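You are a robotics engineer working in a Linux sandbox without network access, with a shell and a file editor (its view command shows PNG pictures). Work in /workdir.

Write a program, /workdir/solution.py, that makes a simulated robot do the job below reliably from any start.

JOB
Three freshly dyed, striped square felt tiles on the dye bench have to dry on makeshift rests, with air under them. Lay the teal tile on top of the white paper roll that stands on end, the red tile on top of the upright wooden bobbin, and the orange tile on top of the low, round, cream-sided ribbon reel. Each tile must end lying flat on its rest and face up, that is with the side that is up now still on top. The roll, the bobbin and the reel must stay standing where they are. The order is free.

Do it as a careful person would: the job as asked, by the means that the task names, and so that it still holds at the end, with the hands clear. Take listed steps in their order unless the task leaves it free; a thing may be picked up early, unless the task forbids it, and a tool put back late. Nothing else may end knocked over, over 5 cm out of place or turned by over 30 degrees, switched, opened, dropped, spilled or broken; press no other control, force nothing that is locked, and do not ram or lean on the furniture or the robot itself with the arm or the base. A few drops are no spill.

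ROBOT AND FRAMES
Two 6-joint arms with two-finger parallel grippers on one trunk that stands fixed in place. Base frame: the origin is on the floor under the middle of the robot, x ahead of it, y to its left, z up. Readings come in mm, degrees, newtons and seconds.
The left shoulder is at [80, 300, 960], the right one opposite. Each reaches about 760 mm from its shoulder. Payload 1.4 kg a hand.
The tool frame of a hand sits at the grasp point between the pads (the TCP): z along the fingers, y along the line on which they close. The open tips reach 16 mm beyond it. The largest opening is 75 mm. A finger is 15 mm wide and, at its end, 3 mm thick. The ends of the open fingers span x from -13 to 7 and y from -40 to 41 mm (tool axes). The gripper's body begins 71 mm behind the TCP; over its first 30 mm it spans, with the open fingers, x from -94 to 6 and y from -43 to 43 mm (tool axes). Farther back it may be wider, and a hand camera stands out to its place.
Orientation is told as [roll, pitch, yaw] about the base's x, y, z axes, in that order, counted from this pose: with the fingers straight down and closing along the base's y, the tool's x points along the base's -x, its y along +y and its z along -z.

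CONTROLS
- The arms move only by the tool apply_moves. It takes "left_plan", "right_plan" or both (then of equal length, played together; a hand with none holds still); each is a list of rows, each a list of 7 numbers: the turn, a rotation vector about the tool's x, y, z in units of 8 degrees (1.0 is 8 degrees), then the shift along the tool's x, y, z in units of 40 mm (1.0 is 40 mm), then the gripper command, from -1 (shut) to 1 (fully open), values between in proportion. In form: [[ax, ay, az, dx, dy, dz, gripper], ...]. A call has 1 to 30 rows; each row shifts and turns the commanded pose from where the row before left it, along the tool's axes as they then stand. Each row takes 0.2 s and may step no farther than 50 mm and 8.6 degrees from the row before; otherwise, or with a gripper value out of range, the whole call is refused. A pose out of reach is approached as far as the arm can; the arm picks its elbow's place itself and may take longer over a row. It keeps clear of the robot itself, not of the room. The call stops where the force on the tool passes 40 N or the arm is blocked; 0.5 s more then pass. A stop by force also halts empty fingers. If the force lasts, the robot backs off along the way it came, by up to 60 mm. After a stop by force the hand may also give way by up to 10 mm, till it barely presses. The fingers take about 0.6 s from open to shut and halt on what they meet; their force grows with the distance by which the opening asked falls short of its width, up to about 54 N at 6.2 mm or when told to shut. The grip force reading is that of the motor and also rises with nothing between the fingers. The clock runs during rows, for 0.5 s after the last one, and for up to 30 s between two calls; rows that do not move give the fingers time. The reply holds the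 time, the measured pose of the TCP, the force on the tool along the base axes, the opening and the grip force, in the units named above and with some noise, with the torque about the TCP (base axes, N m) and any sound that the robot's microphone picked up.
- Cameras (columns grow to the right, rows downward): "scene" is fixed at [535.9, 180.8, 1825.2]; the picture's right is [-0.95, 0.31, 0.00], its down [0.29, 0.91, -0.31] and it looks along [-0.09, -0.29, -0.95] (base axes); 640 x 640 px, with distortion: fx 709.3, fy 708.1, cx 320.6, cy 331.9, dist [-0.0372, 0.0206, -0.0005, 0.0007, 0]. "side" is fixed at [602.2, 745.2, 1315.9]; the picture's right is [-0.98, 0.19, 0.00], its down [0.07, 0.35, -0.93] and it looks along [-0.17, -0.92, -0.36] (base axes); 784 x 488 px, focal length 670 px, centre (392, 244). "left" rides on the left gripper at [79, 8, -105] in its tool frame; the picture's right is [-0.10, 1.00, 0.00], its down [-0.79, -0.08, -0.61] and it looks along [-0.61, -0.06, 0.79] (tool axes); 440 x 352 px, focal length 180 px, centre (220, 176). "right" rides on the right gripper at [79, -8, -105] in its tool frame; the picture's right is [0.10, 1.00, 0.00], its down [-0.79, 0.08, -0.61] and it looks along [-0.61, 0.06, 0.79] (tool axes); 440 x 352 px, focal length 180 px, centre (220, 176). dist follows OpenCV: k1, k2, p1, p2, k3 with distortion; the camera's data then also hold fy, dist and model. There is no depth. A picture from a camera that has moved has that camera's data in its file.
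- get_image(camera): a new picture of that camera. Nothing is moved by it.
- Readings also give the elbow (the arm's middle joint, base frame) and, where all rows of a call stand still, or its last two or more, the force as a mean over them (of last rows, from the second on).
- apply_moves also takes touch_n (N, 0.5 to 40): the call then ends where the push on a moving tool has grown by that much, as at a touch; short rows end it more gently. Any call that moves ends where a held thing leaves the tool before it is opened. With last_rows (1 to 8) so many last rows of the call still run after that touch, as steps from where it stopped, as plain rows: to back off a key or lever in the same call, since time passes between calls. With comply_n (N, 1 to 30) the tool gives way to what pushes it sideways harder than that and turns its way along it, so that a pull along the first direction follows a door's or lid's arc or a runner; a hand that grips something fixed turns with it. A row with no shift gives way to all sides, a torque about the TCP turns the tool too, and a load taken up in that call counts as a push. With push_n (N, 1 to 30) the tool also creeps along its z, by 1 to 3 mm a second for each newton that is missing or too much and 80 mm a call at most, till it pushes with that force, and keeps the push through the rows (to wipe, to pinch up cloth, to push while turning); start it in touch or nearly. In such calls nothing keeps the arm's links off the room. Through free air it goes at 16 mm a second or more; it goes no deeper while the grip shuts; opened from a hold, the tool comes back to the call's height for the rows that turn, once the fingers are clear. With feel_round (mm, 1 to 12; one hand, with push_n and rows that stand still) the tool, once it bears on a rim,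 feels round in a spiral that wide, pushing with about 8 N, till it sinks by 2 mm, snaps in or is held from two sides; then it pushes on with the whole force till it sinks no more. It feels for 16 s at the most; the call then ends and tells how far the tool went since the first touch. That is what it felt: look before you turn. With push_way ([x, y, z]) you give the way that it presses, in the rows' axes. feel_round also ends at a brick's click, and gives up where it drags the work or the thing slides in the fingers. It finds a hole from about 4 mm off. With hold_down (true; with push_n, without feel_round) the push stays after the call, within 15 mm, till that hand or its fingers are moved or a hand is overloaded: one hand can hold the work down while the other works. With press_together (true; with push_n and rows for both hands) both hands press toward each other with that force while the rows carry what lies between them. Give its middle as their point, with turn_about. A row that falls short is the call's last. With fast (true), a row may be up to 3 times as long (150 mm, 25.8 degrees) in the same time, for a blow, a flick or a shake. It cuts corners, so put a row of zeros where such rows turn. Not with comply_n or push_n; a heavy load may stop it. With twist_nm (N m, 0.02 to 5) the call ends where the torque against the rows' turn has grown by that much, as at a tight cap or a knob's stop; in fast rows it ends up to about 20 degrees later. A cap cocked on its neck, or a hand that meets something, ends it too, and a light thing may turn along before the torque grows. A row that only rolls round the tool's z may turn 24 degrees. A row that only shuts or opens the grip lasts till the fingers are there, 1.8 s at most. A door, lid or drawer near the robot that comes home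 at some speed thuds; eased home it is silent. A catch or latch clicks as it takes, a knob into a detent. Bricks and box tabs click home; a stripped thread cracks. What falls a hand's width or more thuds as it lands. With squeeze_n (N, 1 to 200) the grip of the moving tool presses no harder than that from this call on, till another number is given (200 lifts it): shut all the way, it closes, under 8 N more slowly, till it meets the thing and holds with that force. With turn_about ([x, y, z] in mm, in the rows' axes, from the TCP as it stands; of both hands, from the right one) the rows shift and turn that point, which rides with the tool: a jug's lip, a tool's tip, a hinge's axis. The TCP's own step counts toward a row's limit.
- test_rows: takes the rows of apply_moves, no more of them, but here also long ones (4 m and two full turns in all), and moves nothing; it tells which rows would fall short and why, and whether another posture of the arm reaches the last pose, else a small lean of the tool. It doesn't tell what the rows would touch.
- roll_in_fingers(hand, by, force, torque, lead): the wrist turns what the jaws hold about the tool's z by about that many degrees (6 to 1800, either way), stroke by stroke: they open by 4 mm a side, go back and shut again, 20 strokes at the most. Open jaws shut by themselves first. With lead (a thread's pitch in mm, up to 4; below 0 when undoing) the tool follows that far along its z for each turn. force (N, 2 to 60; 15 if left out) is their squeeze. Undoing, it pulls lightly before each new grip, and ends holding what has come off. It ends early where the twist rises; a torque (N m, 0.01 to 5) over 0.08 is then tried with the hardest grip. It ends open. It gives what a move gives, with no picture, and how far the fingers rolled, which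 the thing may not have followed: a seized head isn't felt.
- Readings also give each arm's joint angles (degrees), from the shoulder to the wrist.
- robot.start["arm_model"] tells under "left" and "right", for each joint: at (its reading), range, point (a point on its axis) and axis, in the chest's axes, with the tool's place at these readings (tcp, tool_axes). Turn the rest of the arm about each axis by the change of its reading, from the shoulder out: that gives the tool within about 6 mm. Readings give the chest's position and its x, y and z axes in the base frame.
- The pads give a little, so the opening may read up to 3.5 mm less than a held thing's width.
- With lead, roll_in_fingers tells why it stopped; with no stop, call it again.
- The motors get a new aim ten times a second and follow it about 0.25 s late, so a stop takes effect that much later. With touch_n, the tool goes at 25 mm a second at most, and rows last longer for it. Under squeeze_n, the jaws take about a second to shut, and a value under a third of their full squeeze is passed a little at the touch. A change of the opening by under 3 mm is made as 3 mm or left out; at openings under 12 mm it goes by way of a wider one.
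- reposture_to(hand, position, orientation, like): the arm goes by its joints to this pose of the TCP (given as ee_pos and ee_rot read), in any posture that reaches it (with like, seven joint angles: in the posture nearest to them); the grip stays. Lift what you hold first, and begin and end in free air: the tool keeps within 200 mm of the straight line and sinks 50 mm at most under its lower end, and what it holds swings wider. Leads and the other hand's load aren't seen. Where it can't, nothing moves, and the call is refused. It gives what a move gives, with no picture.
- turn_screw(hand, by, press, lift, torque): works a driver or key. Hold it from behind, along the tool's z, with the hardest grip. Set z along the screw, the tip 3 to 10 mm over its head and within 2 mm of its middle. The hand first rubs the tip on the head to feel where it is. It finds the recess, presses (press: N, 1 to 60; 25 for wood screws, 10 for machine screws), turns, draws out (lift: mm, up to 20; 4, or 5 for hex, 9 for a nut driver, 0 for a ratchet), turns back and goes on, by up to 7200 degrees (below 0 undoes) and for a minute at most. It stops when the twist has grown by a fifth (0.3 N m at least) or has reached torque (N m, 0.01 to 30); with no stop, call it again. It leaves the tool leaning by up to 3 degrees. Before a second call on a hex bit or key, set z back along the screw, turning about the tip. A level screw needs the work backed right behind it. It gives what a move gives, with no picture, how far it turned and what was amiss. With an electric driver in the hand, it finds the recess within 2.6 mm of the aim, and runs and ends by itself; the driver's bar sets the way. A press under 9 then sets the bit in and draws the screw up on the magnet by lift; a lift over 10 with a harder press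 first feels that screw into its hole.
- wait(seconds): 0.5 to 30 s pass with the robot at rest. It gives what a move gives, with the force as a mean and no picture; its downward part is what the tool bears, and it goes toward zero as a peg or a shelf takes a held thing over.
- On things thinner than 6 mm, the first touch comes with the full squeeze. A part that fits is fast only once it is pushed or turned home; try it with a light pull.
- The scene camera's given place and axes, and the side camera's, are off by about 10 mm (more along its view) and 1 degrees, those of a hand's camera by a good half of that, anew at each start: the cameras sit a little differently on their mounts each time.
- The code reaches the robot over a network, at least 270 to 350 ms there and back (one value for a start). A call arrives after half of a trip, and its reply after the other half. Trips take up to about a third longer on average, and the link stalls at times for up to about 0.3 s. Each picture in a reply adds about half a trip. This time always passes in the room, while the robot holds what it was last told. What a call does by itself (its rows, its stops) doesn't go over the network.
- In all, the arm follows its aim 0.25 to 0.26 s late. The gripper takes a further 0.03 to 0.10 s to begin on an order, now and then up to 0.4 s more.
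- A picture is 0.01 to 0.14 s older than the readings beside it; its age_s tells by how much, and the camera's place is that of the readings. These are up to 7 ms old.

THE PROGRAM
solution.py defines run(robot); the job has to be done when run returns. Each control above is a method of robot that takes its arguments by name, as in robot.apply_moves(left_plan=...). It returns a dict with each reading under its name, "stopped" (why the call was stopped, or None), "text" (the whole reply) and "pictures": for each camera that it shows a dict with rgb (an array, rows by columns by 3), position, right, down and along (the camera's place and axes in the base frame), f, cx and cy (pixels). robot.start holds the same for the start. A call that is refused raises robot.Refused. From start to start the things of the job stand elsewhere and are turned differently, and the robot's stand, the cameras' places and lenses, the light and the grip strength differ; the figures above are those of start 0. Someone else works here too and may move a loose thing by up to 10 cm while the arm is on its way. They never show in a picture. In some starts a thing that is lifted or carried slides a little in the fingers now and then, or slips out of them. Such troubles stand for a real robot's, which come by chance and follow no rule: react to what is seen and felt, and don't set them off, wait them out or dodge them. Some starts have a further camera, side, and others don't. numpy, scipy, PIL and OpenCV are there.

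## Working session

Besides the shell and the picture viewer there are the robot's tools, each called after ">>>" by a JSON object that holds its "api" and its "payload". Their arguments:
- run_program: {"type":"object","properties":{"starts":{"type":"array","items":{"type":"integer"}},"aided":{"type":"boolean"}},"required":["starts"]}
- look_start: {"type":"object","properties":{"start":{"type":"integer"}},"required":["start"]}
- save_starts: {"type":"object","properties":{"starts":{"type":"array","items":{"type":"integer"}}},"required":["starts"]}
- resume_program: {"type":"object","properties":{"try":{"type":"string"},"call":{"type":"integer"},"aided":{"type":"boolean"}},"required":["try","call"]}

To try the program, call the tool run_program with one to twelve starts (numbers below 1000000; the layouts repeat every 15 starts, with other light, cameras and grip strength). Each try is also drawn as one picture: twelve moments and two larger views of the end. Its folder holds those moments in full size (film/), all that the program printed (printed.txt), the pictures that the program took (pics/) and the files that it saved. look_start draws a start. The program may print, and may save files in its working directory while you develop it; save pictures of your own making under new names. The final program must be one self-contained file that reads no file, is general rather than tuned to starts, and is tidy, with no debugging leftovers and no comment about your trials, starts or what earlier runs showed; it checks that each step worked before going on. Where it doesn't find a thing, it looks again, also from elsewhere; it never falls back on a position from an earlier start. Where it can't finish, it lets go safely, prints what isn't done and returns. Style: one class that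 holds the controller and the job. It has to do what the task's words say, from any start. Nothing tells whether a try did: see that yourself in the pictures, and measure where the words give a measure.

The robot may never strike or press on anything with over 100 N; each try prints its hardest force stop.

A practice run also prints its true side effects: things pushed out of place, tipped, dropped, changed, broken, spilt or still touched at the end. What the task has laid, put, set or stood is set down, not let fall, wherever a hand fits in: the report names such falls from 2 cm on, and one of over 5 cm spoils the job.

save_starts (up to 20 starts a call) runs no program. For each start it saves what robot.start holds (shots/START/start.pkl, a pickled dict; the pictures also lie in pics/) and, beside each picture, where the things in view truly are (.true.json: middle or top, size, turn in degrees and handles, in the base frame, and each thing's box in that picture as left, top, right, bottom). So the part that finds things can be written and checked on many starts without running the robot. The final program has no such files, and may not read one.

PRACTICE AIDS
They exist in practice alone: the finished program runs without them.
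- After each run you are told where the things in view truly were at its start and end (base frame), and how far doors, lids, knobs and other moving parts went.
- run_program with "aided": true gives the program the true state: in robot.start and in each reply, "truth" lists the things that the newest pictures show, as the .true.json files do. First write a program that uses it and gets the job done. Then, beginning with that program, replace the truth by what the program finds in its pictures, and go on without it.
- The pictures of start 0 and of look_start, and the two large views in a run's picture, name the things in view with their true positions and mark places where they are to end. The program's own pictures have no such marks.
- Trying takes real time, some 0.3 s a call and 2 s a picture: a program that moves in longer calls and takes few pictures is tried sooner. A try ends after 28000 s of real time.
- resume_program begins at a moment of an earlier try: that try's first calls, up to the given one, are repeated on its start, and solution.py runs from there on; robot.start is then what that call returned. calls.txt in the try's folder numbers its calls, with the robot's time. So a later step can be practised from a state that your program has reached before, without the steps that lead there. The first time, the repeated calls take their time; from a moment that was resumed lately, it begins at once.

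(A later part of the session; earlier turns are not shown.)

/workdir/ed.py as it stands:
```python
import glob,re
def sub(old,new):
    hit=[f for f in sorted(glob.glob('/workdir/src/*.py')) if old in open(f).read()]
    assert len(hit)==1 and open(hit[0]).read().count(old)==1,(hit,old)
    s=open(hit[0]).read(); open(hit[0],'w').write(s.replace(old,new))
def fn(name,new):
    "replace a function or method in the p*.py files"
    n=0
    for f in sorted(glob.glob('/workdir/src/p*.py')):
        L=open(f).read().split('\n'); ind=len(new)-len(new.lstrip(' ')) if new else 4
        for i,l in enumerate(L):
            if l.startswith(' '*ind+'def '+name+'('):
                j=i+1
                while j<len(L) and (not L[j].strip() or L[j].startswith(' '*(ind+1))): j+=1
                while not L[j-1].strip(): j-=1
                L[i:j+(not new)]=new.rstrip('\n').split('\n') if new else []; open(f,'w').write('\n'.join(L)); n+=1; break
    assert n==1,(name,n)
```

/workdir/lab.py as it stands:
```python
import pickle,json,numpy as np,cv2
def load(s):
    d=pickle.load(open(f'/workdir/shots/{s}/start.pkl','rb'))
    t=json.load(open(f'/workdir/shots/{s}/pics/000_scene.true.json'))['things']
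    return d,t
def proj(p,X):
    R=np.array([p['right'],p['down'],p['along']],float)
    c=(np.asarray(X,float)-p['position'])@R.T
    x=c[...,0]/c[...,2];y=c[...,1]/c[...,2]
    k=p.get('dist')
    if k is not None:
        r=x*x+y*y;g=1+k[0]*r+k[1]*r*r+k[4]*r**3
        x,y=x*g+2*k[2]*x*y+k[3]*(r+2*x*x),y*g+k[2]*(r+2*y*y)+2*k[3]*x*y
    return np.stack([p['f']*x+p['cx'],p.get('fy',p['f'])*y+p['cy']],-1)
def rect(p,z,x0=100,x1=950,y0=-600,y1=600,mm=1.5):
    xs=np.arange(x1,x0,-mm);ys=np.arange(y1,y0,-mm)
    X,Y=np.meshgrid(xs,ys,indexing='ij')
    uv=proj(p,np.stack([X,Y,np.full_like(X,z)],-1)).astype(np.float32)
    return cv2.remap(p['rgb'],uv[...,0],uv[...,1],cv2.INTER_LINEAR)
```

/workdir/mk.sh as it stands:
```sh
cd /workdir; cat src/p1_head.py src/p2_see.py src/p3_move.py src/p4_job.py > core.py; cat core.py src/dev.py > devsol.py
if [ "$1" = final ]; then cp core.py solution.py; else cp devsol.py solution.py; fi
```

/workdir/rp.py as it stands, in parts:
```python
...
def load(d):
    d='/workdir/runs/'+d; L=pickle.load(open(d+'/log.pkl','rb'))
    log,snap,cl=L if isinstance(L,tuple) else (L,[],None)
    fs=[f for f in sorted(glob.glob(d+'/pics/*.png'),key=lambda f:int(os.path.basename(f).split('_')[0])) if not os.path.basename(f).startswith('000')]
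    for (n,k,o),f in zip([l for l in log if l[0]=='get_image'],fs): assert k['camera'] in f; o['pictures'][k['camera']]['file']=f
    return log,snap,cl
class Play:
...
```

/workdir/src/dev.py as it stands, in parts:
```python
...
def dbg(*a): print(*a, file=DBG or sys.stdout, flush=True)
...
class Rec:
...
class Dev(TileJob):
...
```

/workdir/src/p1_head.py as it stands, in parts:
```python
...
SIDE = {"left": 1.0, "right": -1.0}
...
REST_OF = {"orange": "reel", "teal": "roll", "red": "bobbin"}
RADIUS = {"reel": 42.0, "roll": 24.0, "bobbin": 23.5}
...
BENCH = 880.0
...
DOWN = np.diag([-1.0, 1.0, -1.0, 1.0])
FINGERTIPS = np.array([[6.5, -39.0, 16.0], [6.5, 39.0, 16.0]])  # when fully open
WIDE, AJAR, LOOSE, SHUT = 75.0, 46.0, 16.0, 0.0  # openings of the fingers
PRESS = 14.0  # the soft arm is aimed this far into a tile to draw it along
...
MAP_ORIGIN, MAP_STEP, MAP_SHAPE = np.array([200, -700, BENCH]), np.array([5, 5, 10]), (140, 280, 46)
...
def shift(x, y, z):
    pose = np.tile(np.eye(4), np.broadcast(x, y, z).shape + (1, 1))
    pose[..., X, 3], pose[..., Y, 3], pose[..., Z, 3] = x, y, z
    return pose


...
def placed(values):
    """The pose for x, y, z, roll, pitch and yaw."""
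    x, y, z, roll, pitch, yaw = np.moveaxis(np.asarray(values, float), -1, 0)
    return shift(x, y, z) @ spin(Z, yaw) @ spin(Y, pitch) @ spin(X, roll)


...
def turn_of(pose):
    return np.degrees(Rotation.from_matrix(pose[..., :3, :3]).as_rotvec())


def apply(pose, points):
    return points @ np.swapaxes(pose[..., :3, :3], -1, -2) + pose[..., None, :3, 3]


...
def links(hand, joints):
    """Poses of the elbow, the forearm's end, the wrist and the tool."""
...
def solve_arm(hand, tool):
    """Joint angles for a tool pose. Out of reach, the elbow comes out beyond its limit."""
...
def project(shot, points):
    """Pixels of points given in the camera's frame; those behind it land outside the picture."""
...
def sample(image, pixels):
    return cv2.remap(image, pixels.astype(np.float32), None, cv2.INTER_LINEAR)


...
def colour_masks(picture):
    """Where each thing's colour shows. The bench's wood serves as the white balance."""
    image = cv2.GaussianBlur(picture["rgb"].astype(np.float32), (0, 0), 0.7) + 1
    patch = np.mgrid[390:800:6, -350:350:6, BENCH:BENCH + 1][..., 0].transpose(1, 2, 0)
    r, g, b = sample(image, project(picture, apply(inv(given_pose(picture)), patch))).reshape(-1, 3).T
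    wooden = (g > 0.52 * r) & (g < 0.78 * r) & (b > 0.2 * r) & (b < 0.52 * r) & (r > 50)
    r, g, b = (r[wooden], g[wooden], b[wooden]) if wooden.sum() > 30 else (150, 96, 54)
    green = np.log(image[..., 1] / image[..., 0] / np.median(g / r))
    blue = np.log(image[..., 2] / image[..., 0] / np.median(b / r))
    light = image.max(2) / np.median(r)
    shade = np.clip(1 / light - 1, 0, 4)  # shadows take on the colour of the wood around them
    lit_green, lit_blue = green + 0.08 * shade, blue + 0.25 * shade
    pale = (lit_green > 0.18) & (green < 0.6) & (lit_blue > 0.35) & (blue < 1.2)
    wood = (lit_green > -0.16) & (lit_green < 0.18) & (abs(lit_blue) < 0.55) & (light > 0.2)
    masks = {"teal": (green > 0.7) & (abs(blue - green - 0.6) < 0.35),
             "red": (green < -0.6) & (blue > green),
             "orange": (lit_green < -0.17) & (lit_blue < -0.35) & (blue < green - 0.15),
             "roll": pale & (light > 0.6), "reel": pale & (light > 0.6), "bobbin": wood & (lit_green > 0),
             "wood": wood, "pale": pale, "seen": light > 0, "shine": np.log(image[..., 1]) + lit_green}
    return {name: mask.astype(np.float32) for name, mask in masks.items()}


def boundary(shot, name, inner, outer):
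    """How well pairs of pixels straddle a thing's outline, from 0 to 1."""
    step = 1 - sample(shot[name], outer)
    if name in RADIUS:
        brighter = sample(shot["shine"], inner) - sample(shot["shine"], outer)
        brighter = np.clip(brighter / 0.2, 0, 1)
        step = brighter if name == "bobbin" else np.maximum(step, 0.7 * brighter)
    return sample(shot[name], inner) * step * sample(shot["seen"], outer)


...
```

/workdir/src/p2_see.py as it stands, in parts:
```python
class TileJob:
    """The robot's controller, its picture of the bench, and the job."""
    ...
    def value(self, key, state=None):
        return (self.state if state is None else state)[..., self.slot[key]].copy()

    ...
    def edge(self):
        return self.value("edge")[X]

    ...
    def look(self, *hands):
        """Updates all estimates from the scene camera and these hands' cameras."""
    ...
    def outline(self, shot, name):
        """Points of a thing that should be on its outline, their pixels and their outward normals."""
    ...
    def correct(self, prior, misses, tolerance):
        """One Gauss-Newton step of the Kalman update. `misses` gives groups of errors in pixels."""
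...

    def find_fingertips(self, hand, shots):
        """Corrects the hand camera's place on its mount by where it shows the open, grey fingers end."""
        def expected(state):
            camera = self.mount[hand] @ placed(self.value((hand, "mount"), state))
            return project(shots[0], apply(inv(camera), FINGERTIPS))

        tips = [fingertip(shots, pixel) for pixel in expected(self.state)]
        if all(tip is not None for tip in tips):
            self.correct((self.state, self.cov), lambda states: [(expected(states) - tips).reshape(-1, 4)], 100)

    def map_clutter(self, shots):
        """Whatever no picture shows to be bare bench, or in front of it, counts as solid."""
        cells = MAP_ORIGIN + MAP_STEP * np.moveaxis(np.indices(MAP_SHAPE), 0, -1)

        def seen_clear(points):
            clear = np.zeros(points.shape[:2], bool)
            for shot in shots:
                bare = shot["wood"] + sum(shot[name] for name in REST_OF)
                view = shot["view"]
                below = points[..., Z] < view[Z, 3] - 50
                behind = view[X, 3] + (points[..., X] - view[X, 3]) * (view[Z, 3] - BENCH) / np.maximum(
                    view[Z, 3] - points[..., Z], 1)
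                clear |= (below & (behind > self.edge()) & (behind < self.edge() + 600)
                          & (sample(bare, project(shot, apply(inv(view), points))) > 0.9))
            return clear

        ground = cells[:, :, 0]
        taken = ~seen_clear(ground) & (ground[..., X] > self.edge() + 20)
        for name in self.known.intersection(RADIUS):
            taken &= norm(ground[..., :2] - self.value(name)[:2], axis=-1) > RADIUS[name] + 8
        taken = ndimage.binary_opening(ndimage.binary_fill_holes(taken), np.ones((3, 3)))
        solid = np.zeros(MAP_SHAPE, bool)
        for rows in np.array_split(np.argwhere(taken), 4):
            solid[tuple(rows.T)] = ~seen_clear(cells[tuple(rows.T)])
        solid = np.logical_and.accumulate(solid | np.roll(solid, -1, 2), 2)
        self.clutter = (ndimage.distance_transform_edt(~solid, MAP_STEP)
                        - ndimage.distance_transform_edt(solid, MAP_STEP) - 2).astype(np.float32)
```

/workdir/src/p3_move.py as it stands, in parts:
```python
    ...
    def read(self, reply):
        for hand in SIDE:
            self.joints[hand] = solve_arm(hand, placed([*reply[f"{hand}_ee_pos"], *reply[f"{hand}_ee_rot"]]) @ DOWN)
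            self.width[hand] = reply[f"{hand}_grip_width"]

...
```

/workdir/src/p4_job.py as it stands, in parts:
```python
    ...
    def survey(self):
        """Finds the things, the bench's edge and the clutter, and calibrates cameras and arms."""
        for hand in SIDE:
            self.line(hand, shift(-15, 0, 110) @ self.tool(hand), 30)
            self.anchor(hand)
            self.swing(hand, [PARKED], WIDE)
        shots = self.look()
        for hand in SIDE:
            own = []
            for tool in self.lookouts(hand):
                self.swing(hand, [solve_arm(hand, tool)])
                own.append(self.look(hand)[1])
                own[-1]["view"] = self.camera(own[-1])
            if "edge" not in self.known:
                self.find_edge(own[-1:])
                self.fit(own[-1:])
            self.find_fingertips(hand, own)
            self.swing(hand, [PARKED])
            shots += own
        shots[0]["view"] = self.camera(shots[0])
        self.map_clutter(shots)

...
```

View /workdir/v/a.png

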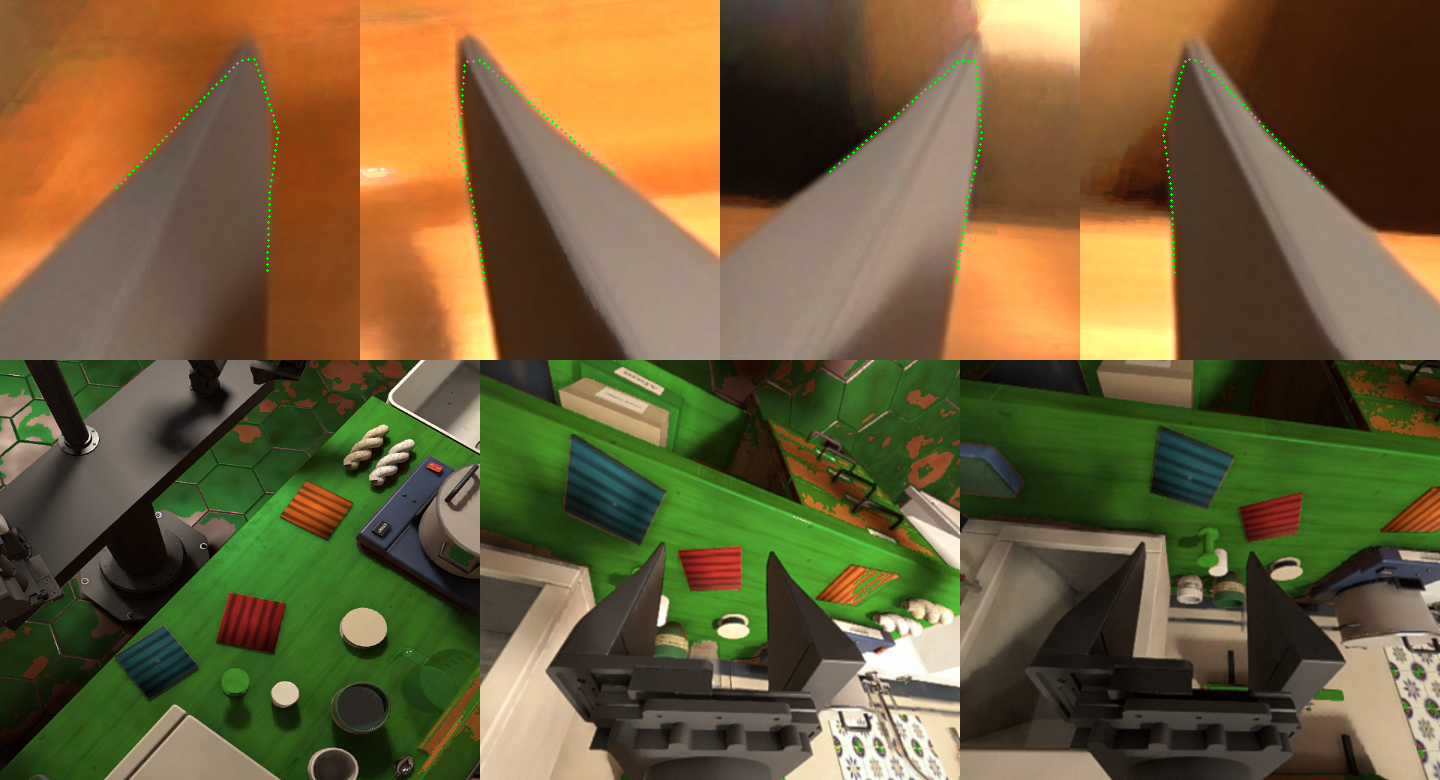

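```bash
cd /workdir && sed -i 's/^OUT=.*/OUT=np.array([(6.5,48.5,-20),(6.5,43,-2),(6.5,40,15),(6.5,37.5,15),(-9,37.5,15),(-13,37.5,2),(-24,37.5,-12)])/' t7.py && cat > e.py <<'E'
from ed import *
sub('(abs(lit_blue) < 0.55) & (light > 0.2)','(abs(blue - 3 * green + 0.05) < 0.33) & (light > 0.2)')
sub('FINGERTIPS = np.array([[6.5, -39.0, 16.0], [6.5, 39.0, 16.0]])  # when fully open\n','''# The outline of a fully open finger as the hand's camera sees it, in the tool frame.
FINGER = np.array([[6.5, 48.5, -20], [6.5, 43, -2], [6.5, 40, 15], [6.5, 37.5, 15],
                   [-9, 37.5, 15], [-13, 37.5, 2], [-24, 37.5, -12]])
''')
fn('fingertip','''def finger_shift(shots, outline):
    """How far a finger shows from its expected outline: its edges stay put while the ground changes."""
    lengths = np.r_[0, np.cumsum(norm(np.diff(outline, axis=0), axis=1))]
    pixels = np.stack([np.interp(np.arange(0, lengths[-1], 1.5), lengths, axis) for axis in outline.T], 1)
    normals = np.gradient(pixels, axis=0)[:, ::-1] * [1, -1] / 1.5
    shifts = np.mgrid[-18:18.1:0.5, -18:18.1:0.5].reshape(2, -1, 1).transpose(1, 2, 0)
    score = 0
    for shot in shots:
        image = np.log(shot["rgb"].astype(np.float32) + 20)
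        contrast = sample(image, shifts + pixels + normals) - sample(image, shifts + pixels - normals)
        score = score + np.sqrt(norm(contrast, axis=2)).mean(1)
    return shifts[score.argmax(), 0]
''')
fn('find_fingertips','''    def find_fingers(self, hand, shots):
        """Corrects the hand camera's place on its mount by where it shows the open fingers."""
        def outlines(state):
            view = inv(self.mount[hand] @ placed(self.value((hand, "mount"), state)))
            return [project(shots[0], apply(view, FINGER * [1, side, 1])) for side in (-1, 1)]

        prior = self.state, self.cov
        for _ in range(2):
            seen = [outline.mean(0) + finger_shift(shots, outline) for outline in outlines(self.state)]
            self.correct(prior, lambda states: [a.mean(1) - b for a, b in zip(outlines(states), seen)], 100)
''')
sub('self.find_fingertips(hand, own)','self.find_fingers(hand, own)')
fn('map_clutter','''    def map_clutter(self, shots):
        """Whatever no picture shows to be bare bench, or in front of it, counts as solid."""
        cells = MAP_ORIGIN + MAP_STEP * np.moveaxis(np.indices(MAP_SHAPE), 0, -1)

        def seen_clear(points):
            clear = np.zeros(points.shape[:2], bool)
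            for shot in shots:
                bare = ndimage.binary_closing(shot["wood"] + sum(shot[name] for name in REST_OF))
                bare = ndimage.binary_erosion(bare, iterations=2 if shot["camera"] in SIDE else 1)
                x, _, z = shot["view"][:3, 3]
                behind = x + (points[..., X] - x) * (z - BENCH) / np.maximum(z - points[..., Z], 1) - self.edge()
                pixels = project(shot, apply(inv(shot["view"]), points))
                clear |= (behind > 0) & (behind < 600) & (sample(bare.astype(np.float32), pixels) > 0.5)
            return clear

        ground = cells[:, :, 0]
        feet = ~seen_clear(ground) & (ground[..., X] > self.edge() + 20)
        for name in self.known.intersection(RADIUS):
            feet &= norm(ground[..., :2] - self.value(name)[:2], axis=-1) > RADIUS[name] + 10
        feet = ndimage.binary_opening(ndimage.binary_fill_holes(feet), np.ones((4, 4)))
        labels, _ = ndimage.label(feet)
        small = feet & (np.bincount(labels.ravel())[labels] < 500)  # cups and the like overhang their feet
        columns = np.nonzero(feet | ndimage.binary_dilation(small, iterations=2))
        solid = np.zeros(MAP_SHAPE, bool)
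        for part in np.array_split(columns, 4, axis=1):
            solid[tuple(part)] = ~seen_clear(cells[tuple(part)])
        solid = ndimage.minimum_filter1d(solid, 2, axis=2)
        solid[..., 0] = feet
        labels, _ = ndimage.label(solid)
        solid &= np.isin(labels, labels[..., 0])
        self.clutter = (ndimage.distance_transform_edt(~solid, MAP_STEP)
                        - ndimage.distance_transform_edt(solid, MAP_STEP)).astype(np.float32)
''')
E
python3 e.py && sh mk.sh && python3 t7.py && cp v/a.png v/b.png && cat > t6.py <<'E'
from rp import *
ims=[]
for s in (0,6,8):
    log,_,_=load(f'011_start{s}'); j=TileJob(Play(log)); t=time.time(); j.survey()
    print(round(time.time()-t),*[j.value((h,'mount')) for h in SIDE],*[j.value((h,'tool')) for h in SIDE],j.value('bobbin')[:2],j.edge())
    h=(j.clutter<0).sum(2); ims.append(cv2.resize(cv2.applyColorMap((np.sqrt(h/46)*255).astype(np.uint8)[::-1,::-1],cv2.COLORMAP_JET),(480,240),interpolation=0))
cv2.imwrite('v/a.png',np.vstack([cv2.imread('v/b.png')[:300],np.hstack(ims)]))
E
python3 t6.py
```

```text
('left', -1) [1.  2.5] [4.  5.7]
('left', 1) [0. 3.] [4.7 6.4]
('right', -1) [0.5 1.5] [3.9 6.5]
('right', 1) [-1.  0.] [3.4 5.5]Traceback (most recent call last):
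  File "/workdir/t6.py", line 4, in <module>
    log,_,_=load(f'011_start{s}'); j=TileJob(Play(log)); t=time.time(); j.survey()
                                                                        ~~~~~~~~^^
  File "/workdir/devsol.py", line 883, in survey
    self.map_clutter(shots)
    ~~~~~~~~~~~~~~~~^^^^^^^
  File "/workdir/devsol.py", line 614, in map_clutter
    solid[tuple(part)] = ~seen_clear(cells[tuple(part)])
                          ~~~~~~~~~~^^^^^^^^^^^^^^^^^^^^
  File "/workdir/devsol.py", line 601, in seen_clear
    clear |= (behind > 0) & (behind < 600) & (sample(bare.astype(np.float32), pixels) > 0.5)
                                              ~~~~~~^^^^^^^^^^^^^^^^^^^^^^^^^^^^^^^^^
  File "/workdir/devsol.py", line 240, in sample
    return cv2.remap(image, pixels.astype(np.float32), None, cv2.INTER_LINEAR)
           ~~~~~~~~~^^^^^^^^^^^^^^^^^^^^^^^^^^^^^^^^^^^^^^^^^^^^^^^^^^^^^^^^^^
cv2.error: OpenCV(4.12.0) /io/opencv/modules/imgproc/src/imgwarp.cpp:1703: error: (-215:Assertion failed) !_map1.empty() in function 'remap'
```

View /workdir/v/a.png

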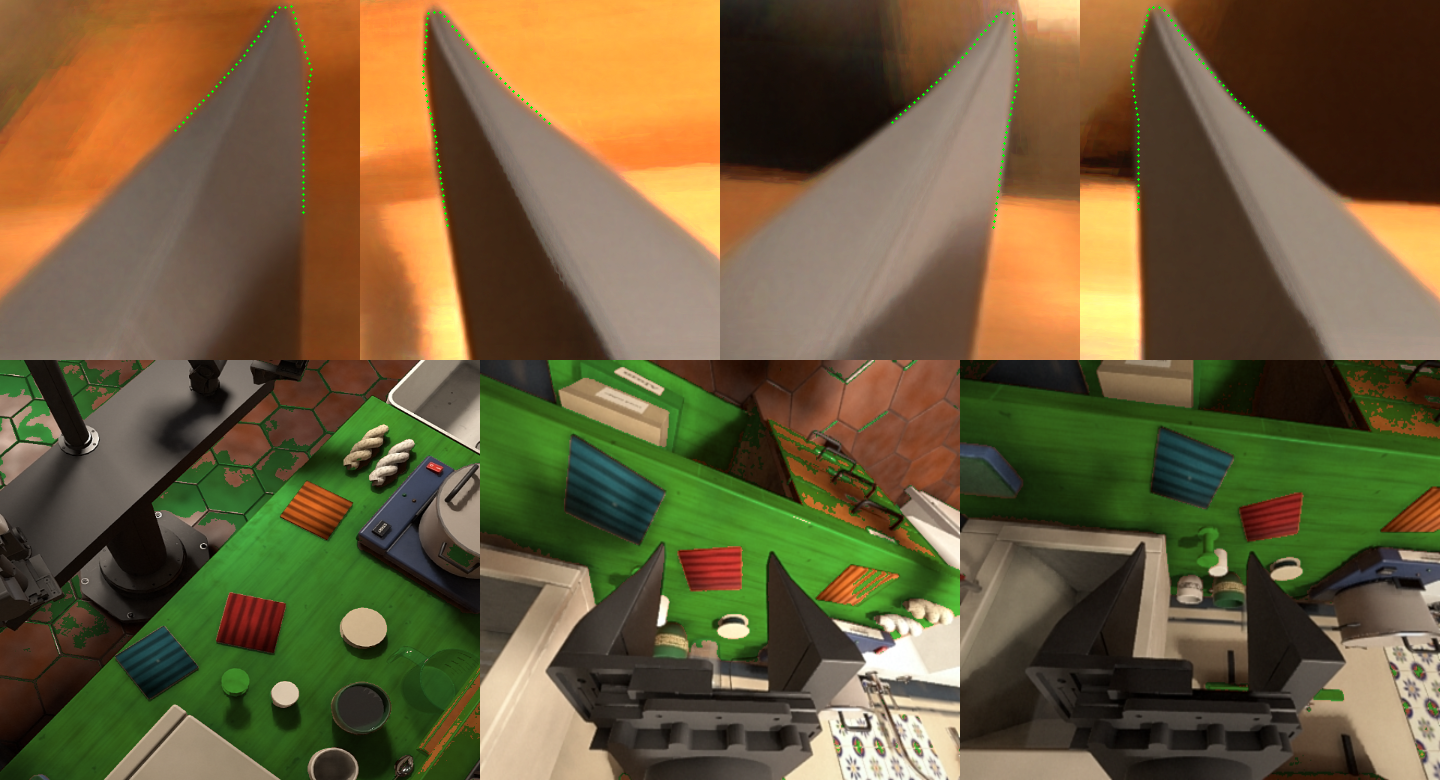

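```bash
cd /workdir && cat > t8.py <<'E'
from rp import *
log,_,_=load(f'011_start0'); j=Dev(Rec(Play(log)))
try: j.survey()
except Exception as e: print(j.state, j.known)
E
python3 t8.py | grep -v mv# | tail -14
```

```text
  assume roll [ 700.  -112.5  930.     0.     0.     0. ]
  assume bobbin [ 622.5 -130.   950.     0.     0.     0. ]
  look0  ora 8,-8 (0.9) tea 8,-7 (1.0) red 8,-7 (0.9) ree 7,-7 (1.0) rol 7,-7 (1.0) bob 7,-8 (0.9) edge 0.0 (0.0) 0.7s
  look1 l ora 6,-5 (0.9) tea 6,-5 (1.0) red 5,-5 (0.9) ree 5,-5 (1.0) rol 5,-5 (1.0) bob 5,-6 (1.0) edge 0.0 (0.0) 1.7s
  look2 l ora 5,-4 (1.0) tea 5,-5 (1.0) red 5,-4 (0.9) ree 5,-4 (1.0) rol 5,-4 (1.0) bob 5,-5 (0.9) edge 0.0 (0.0) 1.6s
  look3 l ora 3,0 (0.8) tea 2,-0 (1.0) red 2,0 (0.9) ree 3,0 (1.0) rol 2,-1 (1.0) bob 2,-1 (1.0) edge 0.0 (0.0) 1.6s
  assume edge [385.   0. 880.   0.   0.   0.]
  look4 r ora 3,0 (0.9) tea 2,0 (1.0) red 2,1 (1.0) ree 2,1 (1.0) rol 2,0 (1.0) bob 2,0 (0.9) edge 382.5 (0.8) 1.6s
  look5 r ora 3,-0 (0.9) tea 3,0 (1.0) red 2,1 (1.0) ree 2,1 (1.0) rol 2,1 (1.0) bob 2,1 (0.9) edge 382.5 (0.8) 1.6s
  look6 r ora 2,-0 (0.9) tea 1,-0 (1.0) red 1,0 (1.0) ree 1,1 (1.0) rol 1,0 (1.0) bob 1,0 (0.9) edge 381.3 (0.6) 1.6s
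[   7.2   12.     6.6    0.5    0.1    0.   381.     0.   880.     0.     0.    -0.   444.3  115.7  883.    -0.     0.    43.5  450.9 -217.6  883.     0.    -0.    -8.6  438.1  -53.   883.     0.
    0.   -10.   594.3   90.6  906.     0.     0.     0.   693.7 -109.1  930.     0.     0.     0.   613.5 -121.2  950.     0.     0.     0.     0.6   -0.1    0.1    0.2    1.7    0.2    0.     0.1
    0.1    0.2    0.2    0.2   -0.4    0.8   -0.9   -0.9    0.    -1.8   -2.6   -2.8    0.1    0.2   -0.1   -0.1   -0.1    0.5   -0.3    0.1   -0.3   -0.2   -0.1    0.1   -0.    -0.    -0.1   -0.1
   -0.6   -1.2   -2.3   -0.2   -0.8   -1.5   -0.6   -1.9    6.7    0.1   -0.    -0. ] {'orange', 'roll', 'reel', 'bobbin', 'red', 'edge', 'teal'}
```

```bash
cd /workdir && cat > e.py <<'E'
from ed import *
sub('columns = np.nonzero(feet | ndimage.binary_dilation(small, iterations=2))','columns = np.argwhere(feet | ndimage.binary_dilation(small, iterations=2)).T')
sub('''    if name in RADIUS:
        brighter''','''    if name not in REST_OF:
        brighter''')
E
python3 e.py && sh mk.sh && sed -i "s/^cv2.imwrite.*/cv2.imwrite('v\/a.png',np.hstack(ims))/" t6.py && python3 t6.py
```

```text
10 [-2.6 -2.8  0.1  0.2 -0.1 -0.1] [-0.6 -1.9  6.7  0.1 -0.   0.1] [-0.4  0.8 -0.9 -0.9  0.  -1.8] [-0.7 -1.2 -2.3 -0.2 -0.8 -1.6] [ 613.5 -121.1] 381.0540566239707
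10 [-0.9 -6.7 -5.8  0.4 -0.1 -0. ] [ 1.9 -1.6 -0.1  0.1  0.1  0.2] [-1.   1.6 -3.9  0.4 -0.2  2.1] [1.5 1.3 0.7 0.2 0.1 0.8] [ 587.9 -259.9] 376.09525739959327
10 [-1.6  2.4  9.  -0.2  0.  -0.2] [ 4.5 -2.   3.5  0.1  0.3  0.2] [-0.5 -2.9  4.8 -0.1 -0.5 -3.4] [-1.   3.2 -5.3 -0.8 -0.1  2. ] [594.7 -26.5] 328.03075423218706
```

View /workdir/v/a.png

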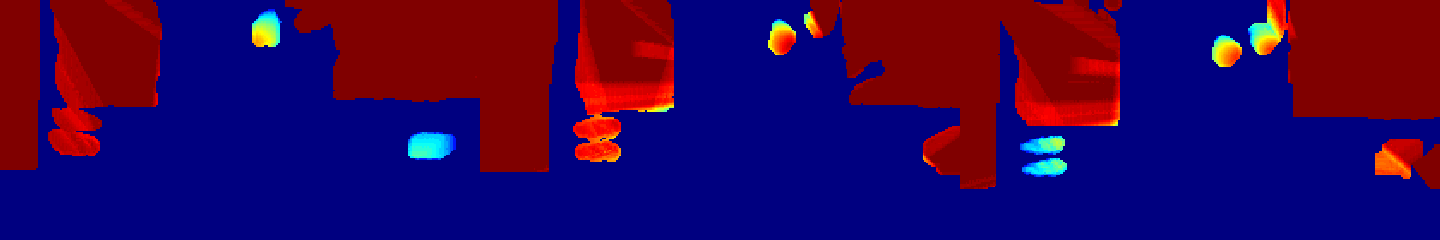

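>>> {"api": "run_program", "payload": {"starts": [0], "aided": true}}

```text
start 0: the program ran to its end; ended at 448 s after 281 calls; force stops 0; side effects: none; picture: runs/012_start0/film.png
truly, at the start (base frame, mm): felted coaster middle [450.0, -217.0, 883.0], turned -99.0 degrees; spare till roll middle [693.0, -109.0, 905.0], turned 25.0 degrees; felted coaster middle [437.0, -53.0, 883.0], turned -100.0 degrees; wooden bobbin middle [613.0, -121.0, 915.0], turned -160.0 degrees; felted coaster middle [443.0, 116.0, 883.0], turned 133.0 degrees; ribbon reel middle [594.0, 90.0, 893.0], turned -145.0 degrees; wool skein middle [460.0, 450.0, 900.0], turned 90.0 degrees; wool skein middle [525.0, 450.0, 900.0], turned 90.0 degrees; sponge middle [470.0, -550.0, 896.0]; indigo vat start key middle [606.0, 275.0, 929.0], slid to -0.0 (shut 0.0, open 6.0); dye bench undyed drawer middle [580.0, 300.0, 743.0], slid to 0.0 (shut 0.0, open 328.0); indigo vat power switch middle [605.0, 470.0, 929.0], turned to -12.0 degrees (shut -12.0, open 12.0); drying cabinet door middle [587.0, -425.0, 1093.0], turned to 0.0 degrees (shut 0.0, open 105.0); dye bench indigo drawer middle [580.0, 300.0, 618.0], slid to 0.0 (shut 0.0, open 328.0); indigo vat middle [720.0, 370.0, 965.0], turned -90.0 degrees
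truly, at the end (base frame, mm): felted coaster middle [450.0, -217.0, 883.0], turned -99.0 degrees; spare till roll middle [693.0, -109.0, 905.0], turned 25.0 degrees; felted coaster middle [612.0, -121.0, 953.0], turned -167.0 degrees; wooden bobbin middle [613.0, -121.0, 915.0], turned -160.0 degrees; felted coaster middle [594.0, 90.0, 909.0], turned 109.0 degrees; ribbon reel middle [594.0, 90.0, 893.0], turned -145.0 degrees; mordant cup middle [790.0, -70.0, 925.0], turned 90.0 degrees; indigo vat start key middle [606.0, 275.0, 929.0], slid to -0.0 (shut 0.0, open 6.0); white dye cup middle [820.0, -190.0, 918.0], turned 90.0 degrees; measuring jug middle [860.0, 50.0, 952.0], turned 180.0 degrees; sponge middle [470.0, -550.0, 896.0]; drying cabinet door middle [587.0, -425.0, 1093.0], turned to 0.0 degrees (shut 0.0, open 105.0); teaspoon middle [920.0, -150.0, 887.0], turned 90.0 degrees; dye bench undyed drawer middle [580.0, 300.0, 743.0], slid to 0.0 (shut 0.0, open 328.0)
truly, parts that move: indigo vat start key slides from 0 (shut) to 6 (open) mm: -0 at the start, -0 to -0 on the way, -0 at the end; dye bench undyed drawer slides from 0 (shut) to 328 (open) mm: 0 at the start, 0 to 0 on the way, 0 at the end; indigo vat power switch turns from -12 (shut) to 12 (open) degrees: -12 at the start, -12 to -12 on the way, -12 at the end; drying cabinet door turns from 0 (shut) to 105 (open) degrees: 0 at the start, 0 to 0 on the way, 0 at the end; dye bench indigo drawer slides from 0 (shut) to 328 (open) mm: 0 at the start, 0 to 0 on the way, 0 at the end; indigo vat lid turns from 0 (shut) to 95 (open) degrees: -0 at the start, -0 to -0 on the way, -0 at the end
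The orange tile: it could not be drawn to the edge.
The teal tile: there is no clear way for the left arm.
The teal tile: there is no clear way for the left arm.
The teal tile: there is no clear way for the left arm.
EXC
```

```bash
cd /workdir && cat > lg.py <<'E'
import sys,re
# compact log: lg.py run from to [keep-names]
L=open(f'/workdir/runs/{sys.argv[1]}/dbg.txt').read().split('\n'); a,b=int(sys.argv[2]),int(sys.argv[3]); keep=sys.argv[4].split(',') if len(sys.argv)>4 else None; k=-1
for l in L:
    m=re.match(r'  look(\d+)',l)
    if m: k=int(m[1])
    if not a<=k<=b or l.startswith("('") : continue
    if m and keep: l=m[0]+' '+' '.join(x for x in re.findall(r'\w{3}\*? \S+ \(\S+\)',l) if x[:3] in keep)
    l=re.sub(r' F \[.*','',l); l=re.sub(r'\s+',' ',l); l=re.sub(r'(\d\d)\.\d?',r'\1',l)
    if keep and 'nomv' in keep and ('mv#' in l or 'assume' in l): continue
    print(l)
E
python3 lg.py 012_start0 6 20 ora | tail -n +5 | head -60; tail -12 runs/012_start0/dbg.txt
```

```text
PLAN orange left 1 x=411 y=116 turn=43 ahead=61 beside=-4.8 pinch_heading=0.2 pinch_tilt=26 lay_heading=-32 lay_tilt=18 off_x=-1.6 off_y=1.1 release=30 veer=-36 cost=13 2.3s
STROKE 0.1344456174232931 dx=15 dy=-0.3 lean=7.3 roll=0.7 left
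 mv#28 l n17 to [455 117 931] err [-0.3 -0.7 0.4] w 0.0
 look7 ora 1,0 (0.9)
 mv#31 l n4 to [454 118 911] err [-0.8 0.7 -2.2] w 0.0
 mv#32 l n5 to [454 118 891] err [-0.1 0.1 10 ] w 0.0
 mv#33 l n10 to [422 118 887] err [23 -2.6 15 ] w 0.0
 assume orange [424 116 883 0. -0. 43]
 look8 ora 0,1 (0.8)
 mv#36 l n9 to [405 119 889] err [22 -4.1 13] w 0.0
 assume orange [422 116 883 0. -0. 43]
 look9 ora 1,1 (0.8)
 mv#39 l n5 to [400 121 889] err [22 -4.8 13] w 0.0
 assume orange [420 116 883 0. -0. 42]
 look10 ora 1,0 (0.8)
 mv#42 l n4 to [399 121 889] err [20 -5.1 13] w 0.0
 assume orange [418 116 883 0. -0. 42]
 look11 ora 0,1 (0.8)
 mv#45 l n3 to [399 122 889] err [20 -5.6 13] w 0.0
 assume orange [417 116 883 0. -0. 42]
 look12 ora -0,1 (0.8)
 mv#48 l n3 to [398 122 889] err [20 -5.9 13] w 0.0
 assume orange [417 116 883 0. -0. 42]
 look13 ora 0,1 (0.7)
 mv#51 l n7 to [418 116 943] err [ 1.7 1.4 -0.4] w 0.0
 look14 ora 0,1 (0.9)
STROKE 0.07789413052770851 dx=10 dy=-0.2 lean=5.2 roll=2.6 left
 mv#54 l n4 to [423 117 931] err [ 0.3 0.5 -0.7] w 0.0
 look15 ora 0,1 (0.9)
 mv#57 l n3 to [423 117 911] err [ 0.4 0.7 -0.6] w 0.0
 mv#58 l n5 to [423 117 891] err [-0.1 -1.5 9.9] w 0.0
 mv#59 l n3 to [417 116 887] err [ 5.3 -0.2 14] w 0.0
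 assume orange [412 116 883 0. -0. 42]
 look16 ora -0,1 (0.8)
 mv#62 l n3 to [413 118 888] err [10 -0.5 13] w 0.0
 assume orange [412 116 883 0. -0. 42]
 look17 ora -0,1 (0.8)
 mv#65 l n3 to [407 119 889 ] err [15 -1. 13] w 0.0
 assume orange [413 116 883 0. -0. 42]
 look18 ora -0,1 (0.8)
 mv#68 l n3 to [403 119 889] err [18 -1.1 13] w 0.0
 assume orange [416 116 883 0. -0. 42]
 look19 ora -0,1 (0.8)
 mv#71 l n3 to [403 119 889] err [18 -1.3 13] w 0.0
 assume orange [416 116 883 0. -0. 42]
 look20 ora -1,1 (0.7)
 mv#74 l n3 to [403 119 889] err [18 -1.4 13] w 0.0
 assume orange [416 116 883 0. -0. 42]
         ~~~~~~~^^
  File "solution.py", line 1065, in run
    self.park(hand)
    ~~~~~~~~~^^^^^^
  File "solution.py", line 764, in park
    self.swing(hand, self.route(hand, self.tool(hand, PARKED), self.opening[hand]))
                     ~~~~~~~~~~^^^^^^^^^^^^^^^^^^^^^^^^^^^^^^^^^^^^^^^^^^^^^^^^^^^
  File "solution.py", line 759, in route
    raise Setback(f"there is no clear way for the {hand} arm")
<run_path>.Setback: there is no clear way for the left arm

END time 446.7 real 854 cpu 143
```

```bash
cd /workdir && cat > t9.py <<'E'
from rp import *
np.set_printoptions(precision=2)
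log,_,_=load('012_start0'); cmd={}; D=[]
def jac(h,q):
    T=links(h,q+np.r_[np.zeros((1,6)),1e-3*np.eye(6)])[-1]; return np.c_[(T[1:]-T[0])[:,:3,3],np.radians(turn_of(T[1:]@inv(T[0])))*1000].T/np.radians(1e-3)/1000
for i,(n,k,o) in enumerate(log):
    if n=='reposture_to': cmd[k['hand']]=placed(k['position']+k['orientation'])@DOWN
    if n=='apply_moves':
        h=list(k)[0][:-5]
        if h not in cmd: continue
        for r in k[h+'_plan']:
            S=shift(*np.array(r[3:6])*40); S[:3,:3]=Rotation.from_rotvec(np.radians(np.array(r[:3])*8)).as_matrix(); cmd[h]=cmd[h]@S
        q=solve_arm(h,placed([*o[h+'_ee_pos'],*o[h+'_ee_rot']])@DOWN); dq=solve_arm(h,cmd[h])-q; tau=jac(h,q).T@np.r_[o[h+'_ft_force'],o[h+'_torque']]; D.append((dq,tau))
        if i in(31,32,33,36,39,48,58,59,62,65,68): print(i,dq,o[h+'_ft_force'],o[h+'_torque'])
dq,tau=np.array(D).transpose(1,0,2)
for j in range(6): print(j,np.polyfit(np.radians(dq[:,j]),tau[:,j],1),np.corrcoef(dq[:,j],tau[:,j])[0,1])
E
python3 t9.py; grep -n "PLAN\|STROKE" runs/012_start0/dbg.txt | cut -c1-200 | tail -22
```

```text
31 [-0.33  0.6  -0.07 -0.02 -0.22  0.  ] [1.2, -0.8, 1.2] [0.04, 0.04, -0.03]
32 [ 0.    0.9   2.   -2.19 -0.23 -0.27] [6.5, -3.5, 8.9] [0.11, 0.11, 0.04]
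33 [ 0.76  1.04  1.14  3.61 -1.31  0.34] [6.2, -0.9, 4.6] [0.05, -0.08, -0.01]
36 [ 0.52  0.62  1.54  3.04 -1.4   0.37] [5.0, -0.3, 2.4] [0.04, -0.07, -0.01]
39 [ 0.55  0.4   1.84  2.85 -1.19  0.24] [8.7, -1.5, 6.1] [0.04, -0.03, -0.04]
48 [ 0.29  0.61  1.6   2.66 -1.12  0.14] [5.4, -1.6, 4.8] [0.04, -0.09, -0.03]
58 [-0.12  1.29  1.68 -1.8  -0.37 -0.14] [7.9, -3.8, 7.7] [0.11, 0.04, -0.06]
59 [ 0.47  1.09  1.15 -0.52 -0.11 -0.05] [4.8, -1.2, 6.4] [0.07, 0.01, 0.0]
62 [ 0.59  1.04  1.21  0.47 -0.43  0.16] [5.3, -0.8, 5.5] [0.05, -0.01, 0.01]
65 [ 0.7   0.94  1.43  1.36 -0.87  0.04] [4.8, -0.7, 5.7] [0.02, -0.02, -0.02]
68 [ 0.81  0.96  1.35  2.2  -1.06  0.34] [5.3, -0.6, 4.5] [0.04, -0.05, 0.01]
0 [-51.92  -0.09] -0.6434652039120068
1 [-93.47  -0.37] -0.6759056668347224
2 [-96.84  -0.3 ] -0.8702540137499855
3 [-10.91  -0.47] -0.24365954978941057
4 [-16.38  -0.03] -0.5537441654129616
5 [-9.96 -0.02] -0.44328680375376156
37:PLAN orange left 1 x=411.2 y=116.2 turn=43.2 ahead=61.0 beside=-4.8 pinch_heading=0.2 pinch_tilt=26.1 lay_heading=-32.8 lay_tilt=18.3 off_x=-1.6 off_y=1.1 release=30.6 veer=-36.2 cost=13.4 2.3s
38:STROKE 0.1344456174232931 dx=15.5 dy=-0.3 lean=7.3 roll=0.7 left
63:STROKE 0.07789413052770851 dx=10.7 dy=-0.2 lean=5.2 roll=2.6 left
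88:STROKE 0.07588569644123011 dx=9.8 dy=-0.0 lean=5.0 roll=1.6 left
113:STROKE 0.07457229411357898 dx=9.4 dy=-0.3 lean=5.0 roll=2.2 left
138:STROKE 0.07344592072330207 dx=9.2 dy=-0.3 lean=4.9 roll=2.9 left
163:STROKE 0.07311137208349278 dx=9.8 dy=-0.4 lean=5.2 roll=1.6 left
189:PLAN orange left 1 x=408.7 y=115.7 turn=19.4 ahead=57.8 beside=-29.0 pinch_heading=22.8 pinch_tilt=26.3 lay_heading=-9.3 lay_tilt=18.5 off_x=-1.7 off_y=0.8 release=30.9 veer=6.1 cost=13.5 2.5s
190:PLAN orange left 1 x=414.2 y=116.0 turn=41.1 ahead=64.0 beside=-7.1 pinch_heading=1.0 pinch_tilt=25.7 lay_heading=-21.2 lay_tilt=18.4 off_x=-1.2 off_y=-0.3 release=30.6 veer=-41.4 cost=13.6 0.6s
214:PLAN teal left 1 x=399.1 y=-217.3 turn=65.2 ahead=54.5 beside=24.1 pinch_heading=-73.6 pinch_tilt=21.7 lay_heading=-54.2 lay_tilt=14.9 off_x=4.0 off_y=3.1 release=44.4 veer=38.3 cost=17.0 2.3s
215:STROKE 0.9862204865591022 dx=21.9 dy=0.3 lean=5.7 roll=-0.6 right
217:PLAN teal left 1 x=400.0 y=-211.0 turn=66.3 ahead=53.8 beside=25.9 pinch_heading=-74.7 pinch_tilt=20.4 lay_heading=-55.8 lay_tilt=13.1 off_x=4.9 off_y=3.0 release=39.5 veer=40.8 cost=17.0 2.4s
218:STROKE 0.9696361285139263 dx=21.2 dy=-2.3 lean=5.4 roll=-0.5 right
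220:PLAN teal left 1 x=399.7 y=-217.6 turn=67.1 ahead=53.9 beside=27.0 pinch_heading=-75.5 pinch_tilt=21.7 lay_heading=-56.9 lay_tilt=14.7 off_x=4.0 off_y=2.3 release=43.2 veer=44.4 cost=16.7 2.5s
221:STROKE 0.969187498593117 dx=21.7 dy=0.4 lean=5.8 roll=0.8 right
223:PLAN red left 1 x=403.7 y=-52.4 turn=-10.3 ahead=52.1 beside=26.0 pinch_heading=0.8 pinch_tilt=26.6 lay_heading=-60.6 lay_tilt=3.5 off_x=0.1 off_y=-0.0 release=46.0 veer=-9.2 cost=6.3 2.9s
224:STROKE 0.8151208285157553 dx=14.3 dy=0.5 lean=20.1 roll=21.4 left
246:PLAN red left 1 x=404.9 y=-53.5 turn=-15.7 ahead=55.1 beside=22.1 pinch_heading=4.6 pinch_tilt=26.4 lay_heading=-62.4 lay_tilt=3.5 off_x=-0.1 off_y=0.6 release=46.0 veer=1.4 cost=6.4 0.8s
```

```bash
cd /workdir && sed -n '190,213p;224,280p' runs/012_start0/dbg.txt > runs/tmp.txt; mkdir -p runs/tmp; mv runs/tmp.txt runs/tmp/dbg.txt; python3 lg.py tmp -1 200 ora,red | grep -v "PLAN\|STROKE" | head -72
```

```text
 mv#187 l n22 to [295 121 923 ] err [-0. 0.3 0.2] w 46
 look56 ora -1,1 (1.0) red -0,1 (1.0)
 mv#190 l n5 to [295 121 883 ] err [-0.2 0.7 -1.6] w 46
 look57 ora -1,1 (0.8) red -0,1 (1.0)
 mv#193 l n9 to [350 121 883 ] err [ 2.2 -2.8 1.1] w 46
 mv#194 l n2 to [350 121 883 ] err [ 0.1 -2.1 -0.2] w 46
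 mv#195 l n2 to [350 121 883 ] err [ 0.1 0.8 -0.8] w 46
 mv#196 l n15 to [365 122 949] err [ 0.6 -0.1 -0.4] w 15
 assume orange [64 -7.1 0. 0. 0. 41]
 mv#198 l n4 to [365 122 969] err [-1.2 -0.2 -0.5] w 3.4
 look58 ora* -1,1 (0.8) red 1,1 (0.9)
 mv#201 l n17 to [533 120 985 ] err [-1.1 0.6 -1.8] w 3.4
 look59 ora* -1,2 (0.9) red -0,1 (0.9)
 mv#204 l n5 to [533 120 957] err [-0.5 0. -2.1] w 3.4
 mv#205 l n2 to [533 120 957] err [-0. -0.3 -1.2] w 3.4
 look60 ora* -0,2 (0.9) red -0,1 (0.9)
 mv#208 l n5 to [533 122 945] err [-0.9 -0.4 -1.2] w 3.4
 assume orange [592 92 909 0. 0. 19]
 mv#210 l n13 to [527 124 909 ] err [ 1. -0.5 1.7] w 30
 mv#211 l n2 to [527 124 909 ] err [1.6 0.3 2. ] w 30
 mv#212 l n13 to [501 173 909 ] err [-0.3 0.4 -1.8] w 30
 mv#213 l n5 to [501 173 949 ] err [ 0.8 0.8 -1.1] w 30
 look61 ora -1,1,-2 (1.0) red -0,1 (1.0)
 mv#225 l n25 to [444 -47 930] err [ 0.9 -0.9 3.1] w 0.0
 look65 ora -1,1,-1 (1.0) red -0,1 (0.9)
 mv#228 l n4 to [444 -47 910] err [ 1.3 -0.3 -3. ] w 0.0
 mv#229 l n5 to [444 -47 890] err [ 2.1 -1.7 13] w 0.0
 mv#230 l n10 to [413 -48 890 ] err [18 -4.2 13] w 0.0
 assume red [412 -52 883 0. -0. -9.8]
 look66 ora -1,1,-1 (1.0) red -1,1 (0.7)
 mv#233 l n7 to [394 -45 889] err [17 -7.1 13] w 0.0
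 assume red [410 -52 883 0. -0. -10]
 look67 ora -1,1 (1.0) red -0,1 (0.6)
 mv#236 l n4 to [389 -41 890] err [16 -9.2 13] w 0.0
 assume red [407 -53 883 0. -0. -10]
 look68 ora -1,1 (1.0) red -0,1 (0.5)
 mv#239 l n3 to [387 -38 890] err [ 16 -10 13] w 0.0
 assume red [406 -52 883 0. -0. -11 ]
 look69 ora -1,1,-1 (1.0) red -1,1 (0.5)
 mv#242 l n2 to [386 -37 890] err [ 15 -11 13] w 0.0
 assume red [405 -52 883 0. -0. -11 ]
 look70 ora -1,1,-1 (1.0) red 0,1 (0.5)
 mv#245 l n7 to [401 -48 943] err [-0. 1.1 -9.9] w 0.0
 look71 ora -1,1,-1 (1.0) red -0,0 (0.6)
 mv#248 l n19 to [296 -82 923 ] err [-0.2 -0.8 -0. ] w 47
 look72 ora -1,1,-1 (1.0) red 1,0 (0.9)
 mv#251 l n5 to [297 -82 883 ] err [-0.2 -0.8 1. ] w 47
 look73 ora -1,1,-1 (1.0) red 1,-0 (1.0)
 mv#254 l n2 to [297 -83 883 ] err [-1.6 -1.3 1.4] w 47
 mv#255 l n2 to [297 -83 883 ] err [-0.5 -0.5 -1.9] w 47
 mv#256 l n2 to [297 -83 883 ] err [-0.8 -0.2 1.9] w 47
 mv#257 l n9 to [352 -80 883 ] err [ 1. -2.2 3.6] w 47
 mv#258 l n2 to [352 -80 883 ] err [-0.9 1.7 -0.7] w 47
 mv#259 l n2 to [352 -80 883 ] err [ 0.2 -1. 1.4] w 47
 mv#260 l n13 to [366 -79 942] err [-0.1 -0.1 -3.8] w 15
 assume red [ 55 22 0. 0. 0. -15]
 mv#262 l n4 to [366 -79 962] err [-0.7 0.2 -2.8] w 3.6
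 look74 ora -1,1,-1 (1.0) red* -1,0,-1 (1.0)
 mv#266 l n32 to [566 -78 998] err [-1.3 0.4 -1.8] w 3.6
 look75 ora -1,1,-1 (1.0) red* 0,1 (0.7)
 mv#269 l n2 to [565 -78 999] err [-2.1 0.5 -1.3] w 3.6
 mv#270 l n6 to [565 -78 970] err [0.5 1.6 1.5] w 3.6
 mv#271 l n2 to [565 -78 970] err [-1.1 -0.8 0.7] w 3.6
 look76 ora -1,1,-1 (1.0) red* 0,1 (0.8)
 mv#274 l n6 to [564 -78 958] err [-0.4 -0.2 2.4] w 3.6
 assume red [ 613 -120 953 0. 0. -77 ]
 mv#276 l n4 to [564 -77 953 ] err [0.9 1.1 2.1] w 45
 mv#277 l n2 to [564 -77 953 ] err [-0.6 -1.1 0.8] w 45
 mv#278 l n13 to [538 -29 953 ] err [-0.2 0.1 0.4] w 45
 mv#279 l n5 to [538 -29 993 ] err [-0.1 -0.3 1.3] w 45
 look77 ora -1,1,-1 (1.0) red 1,-1,-6 (0.9)
Traceback (most recent call last):
```

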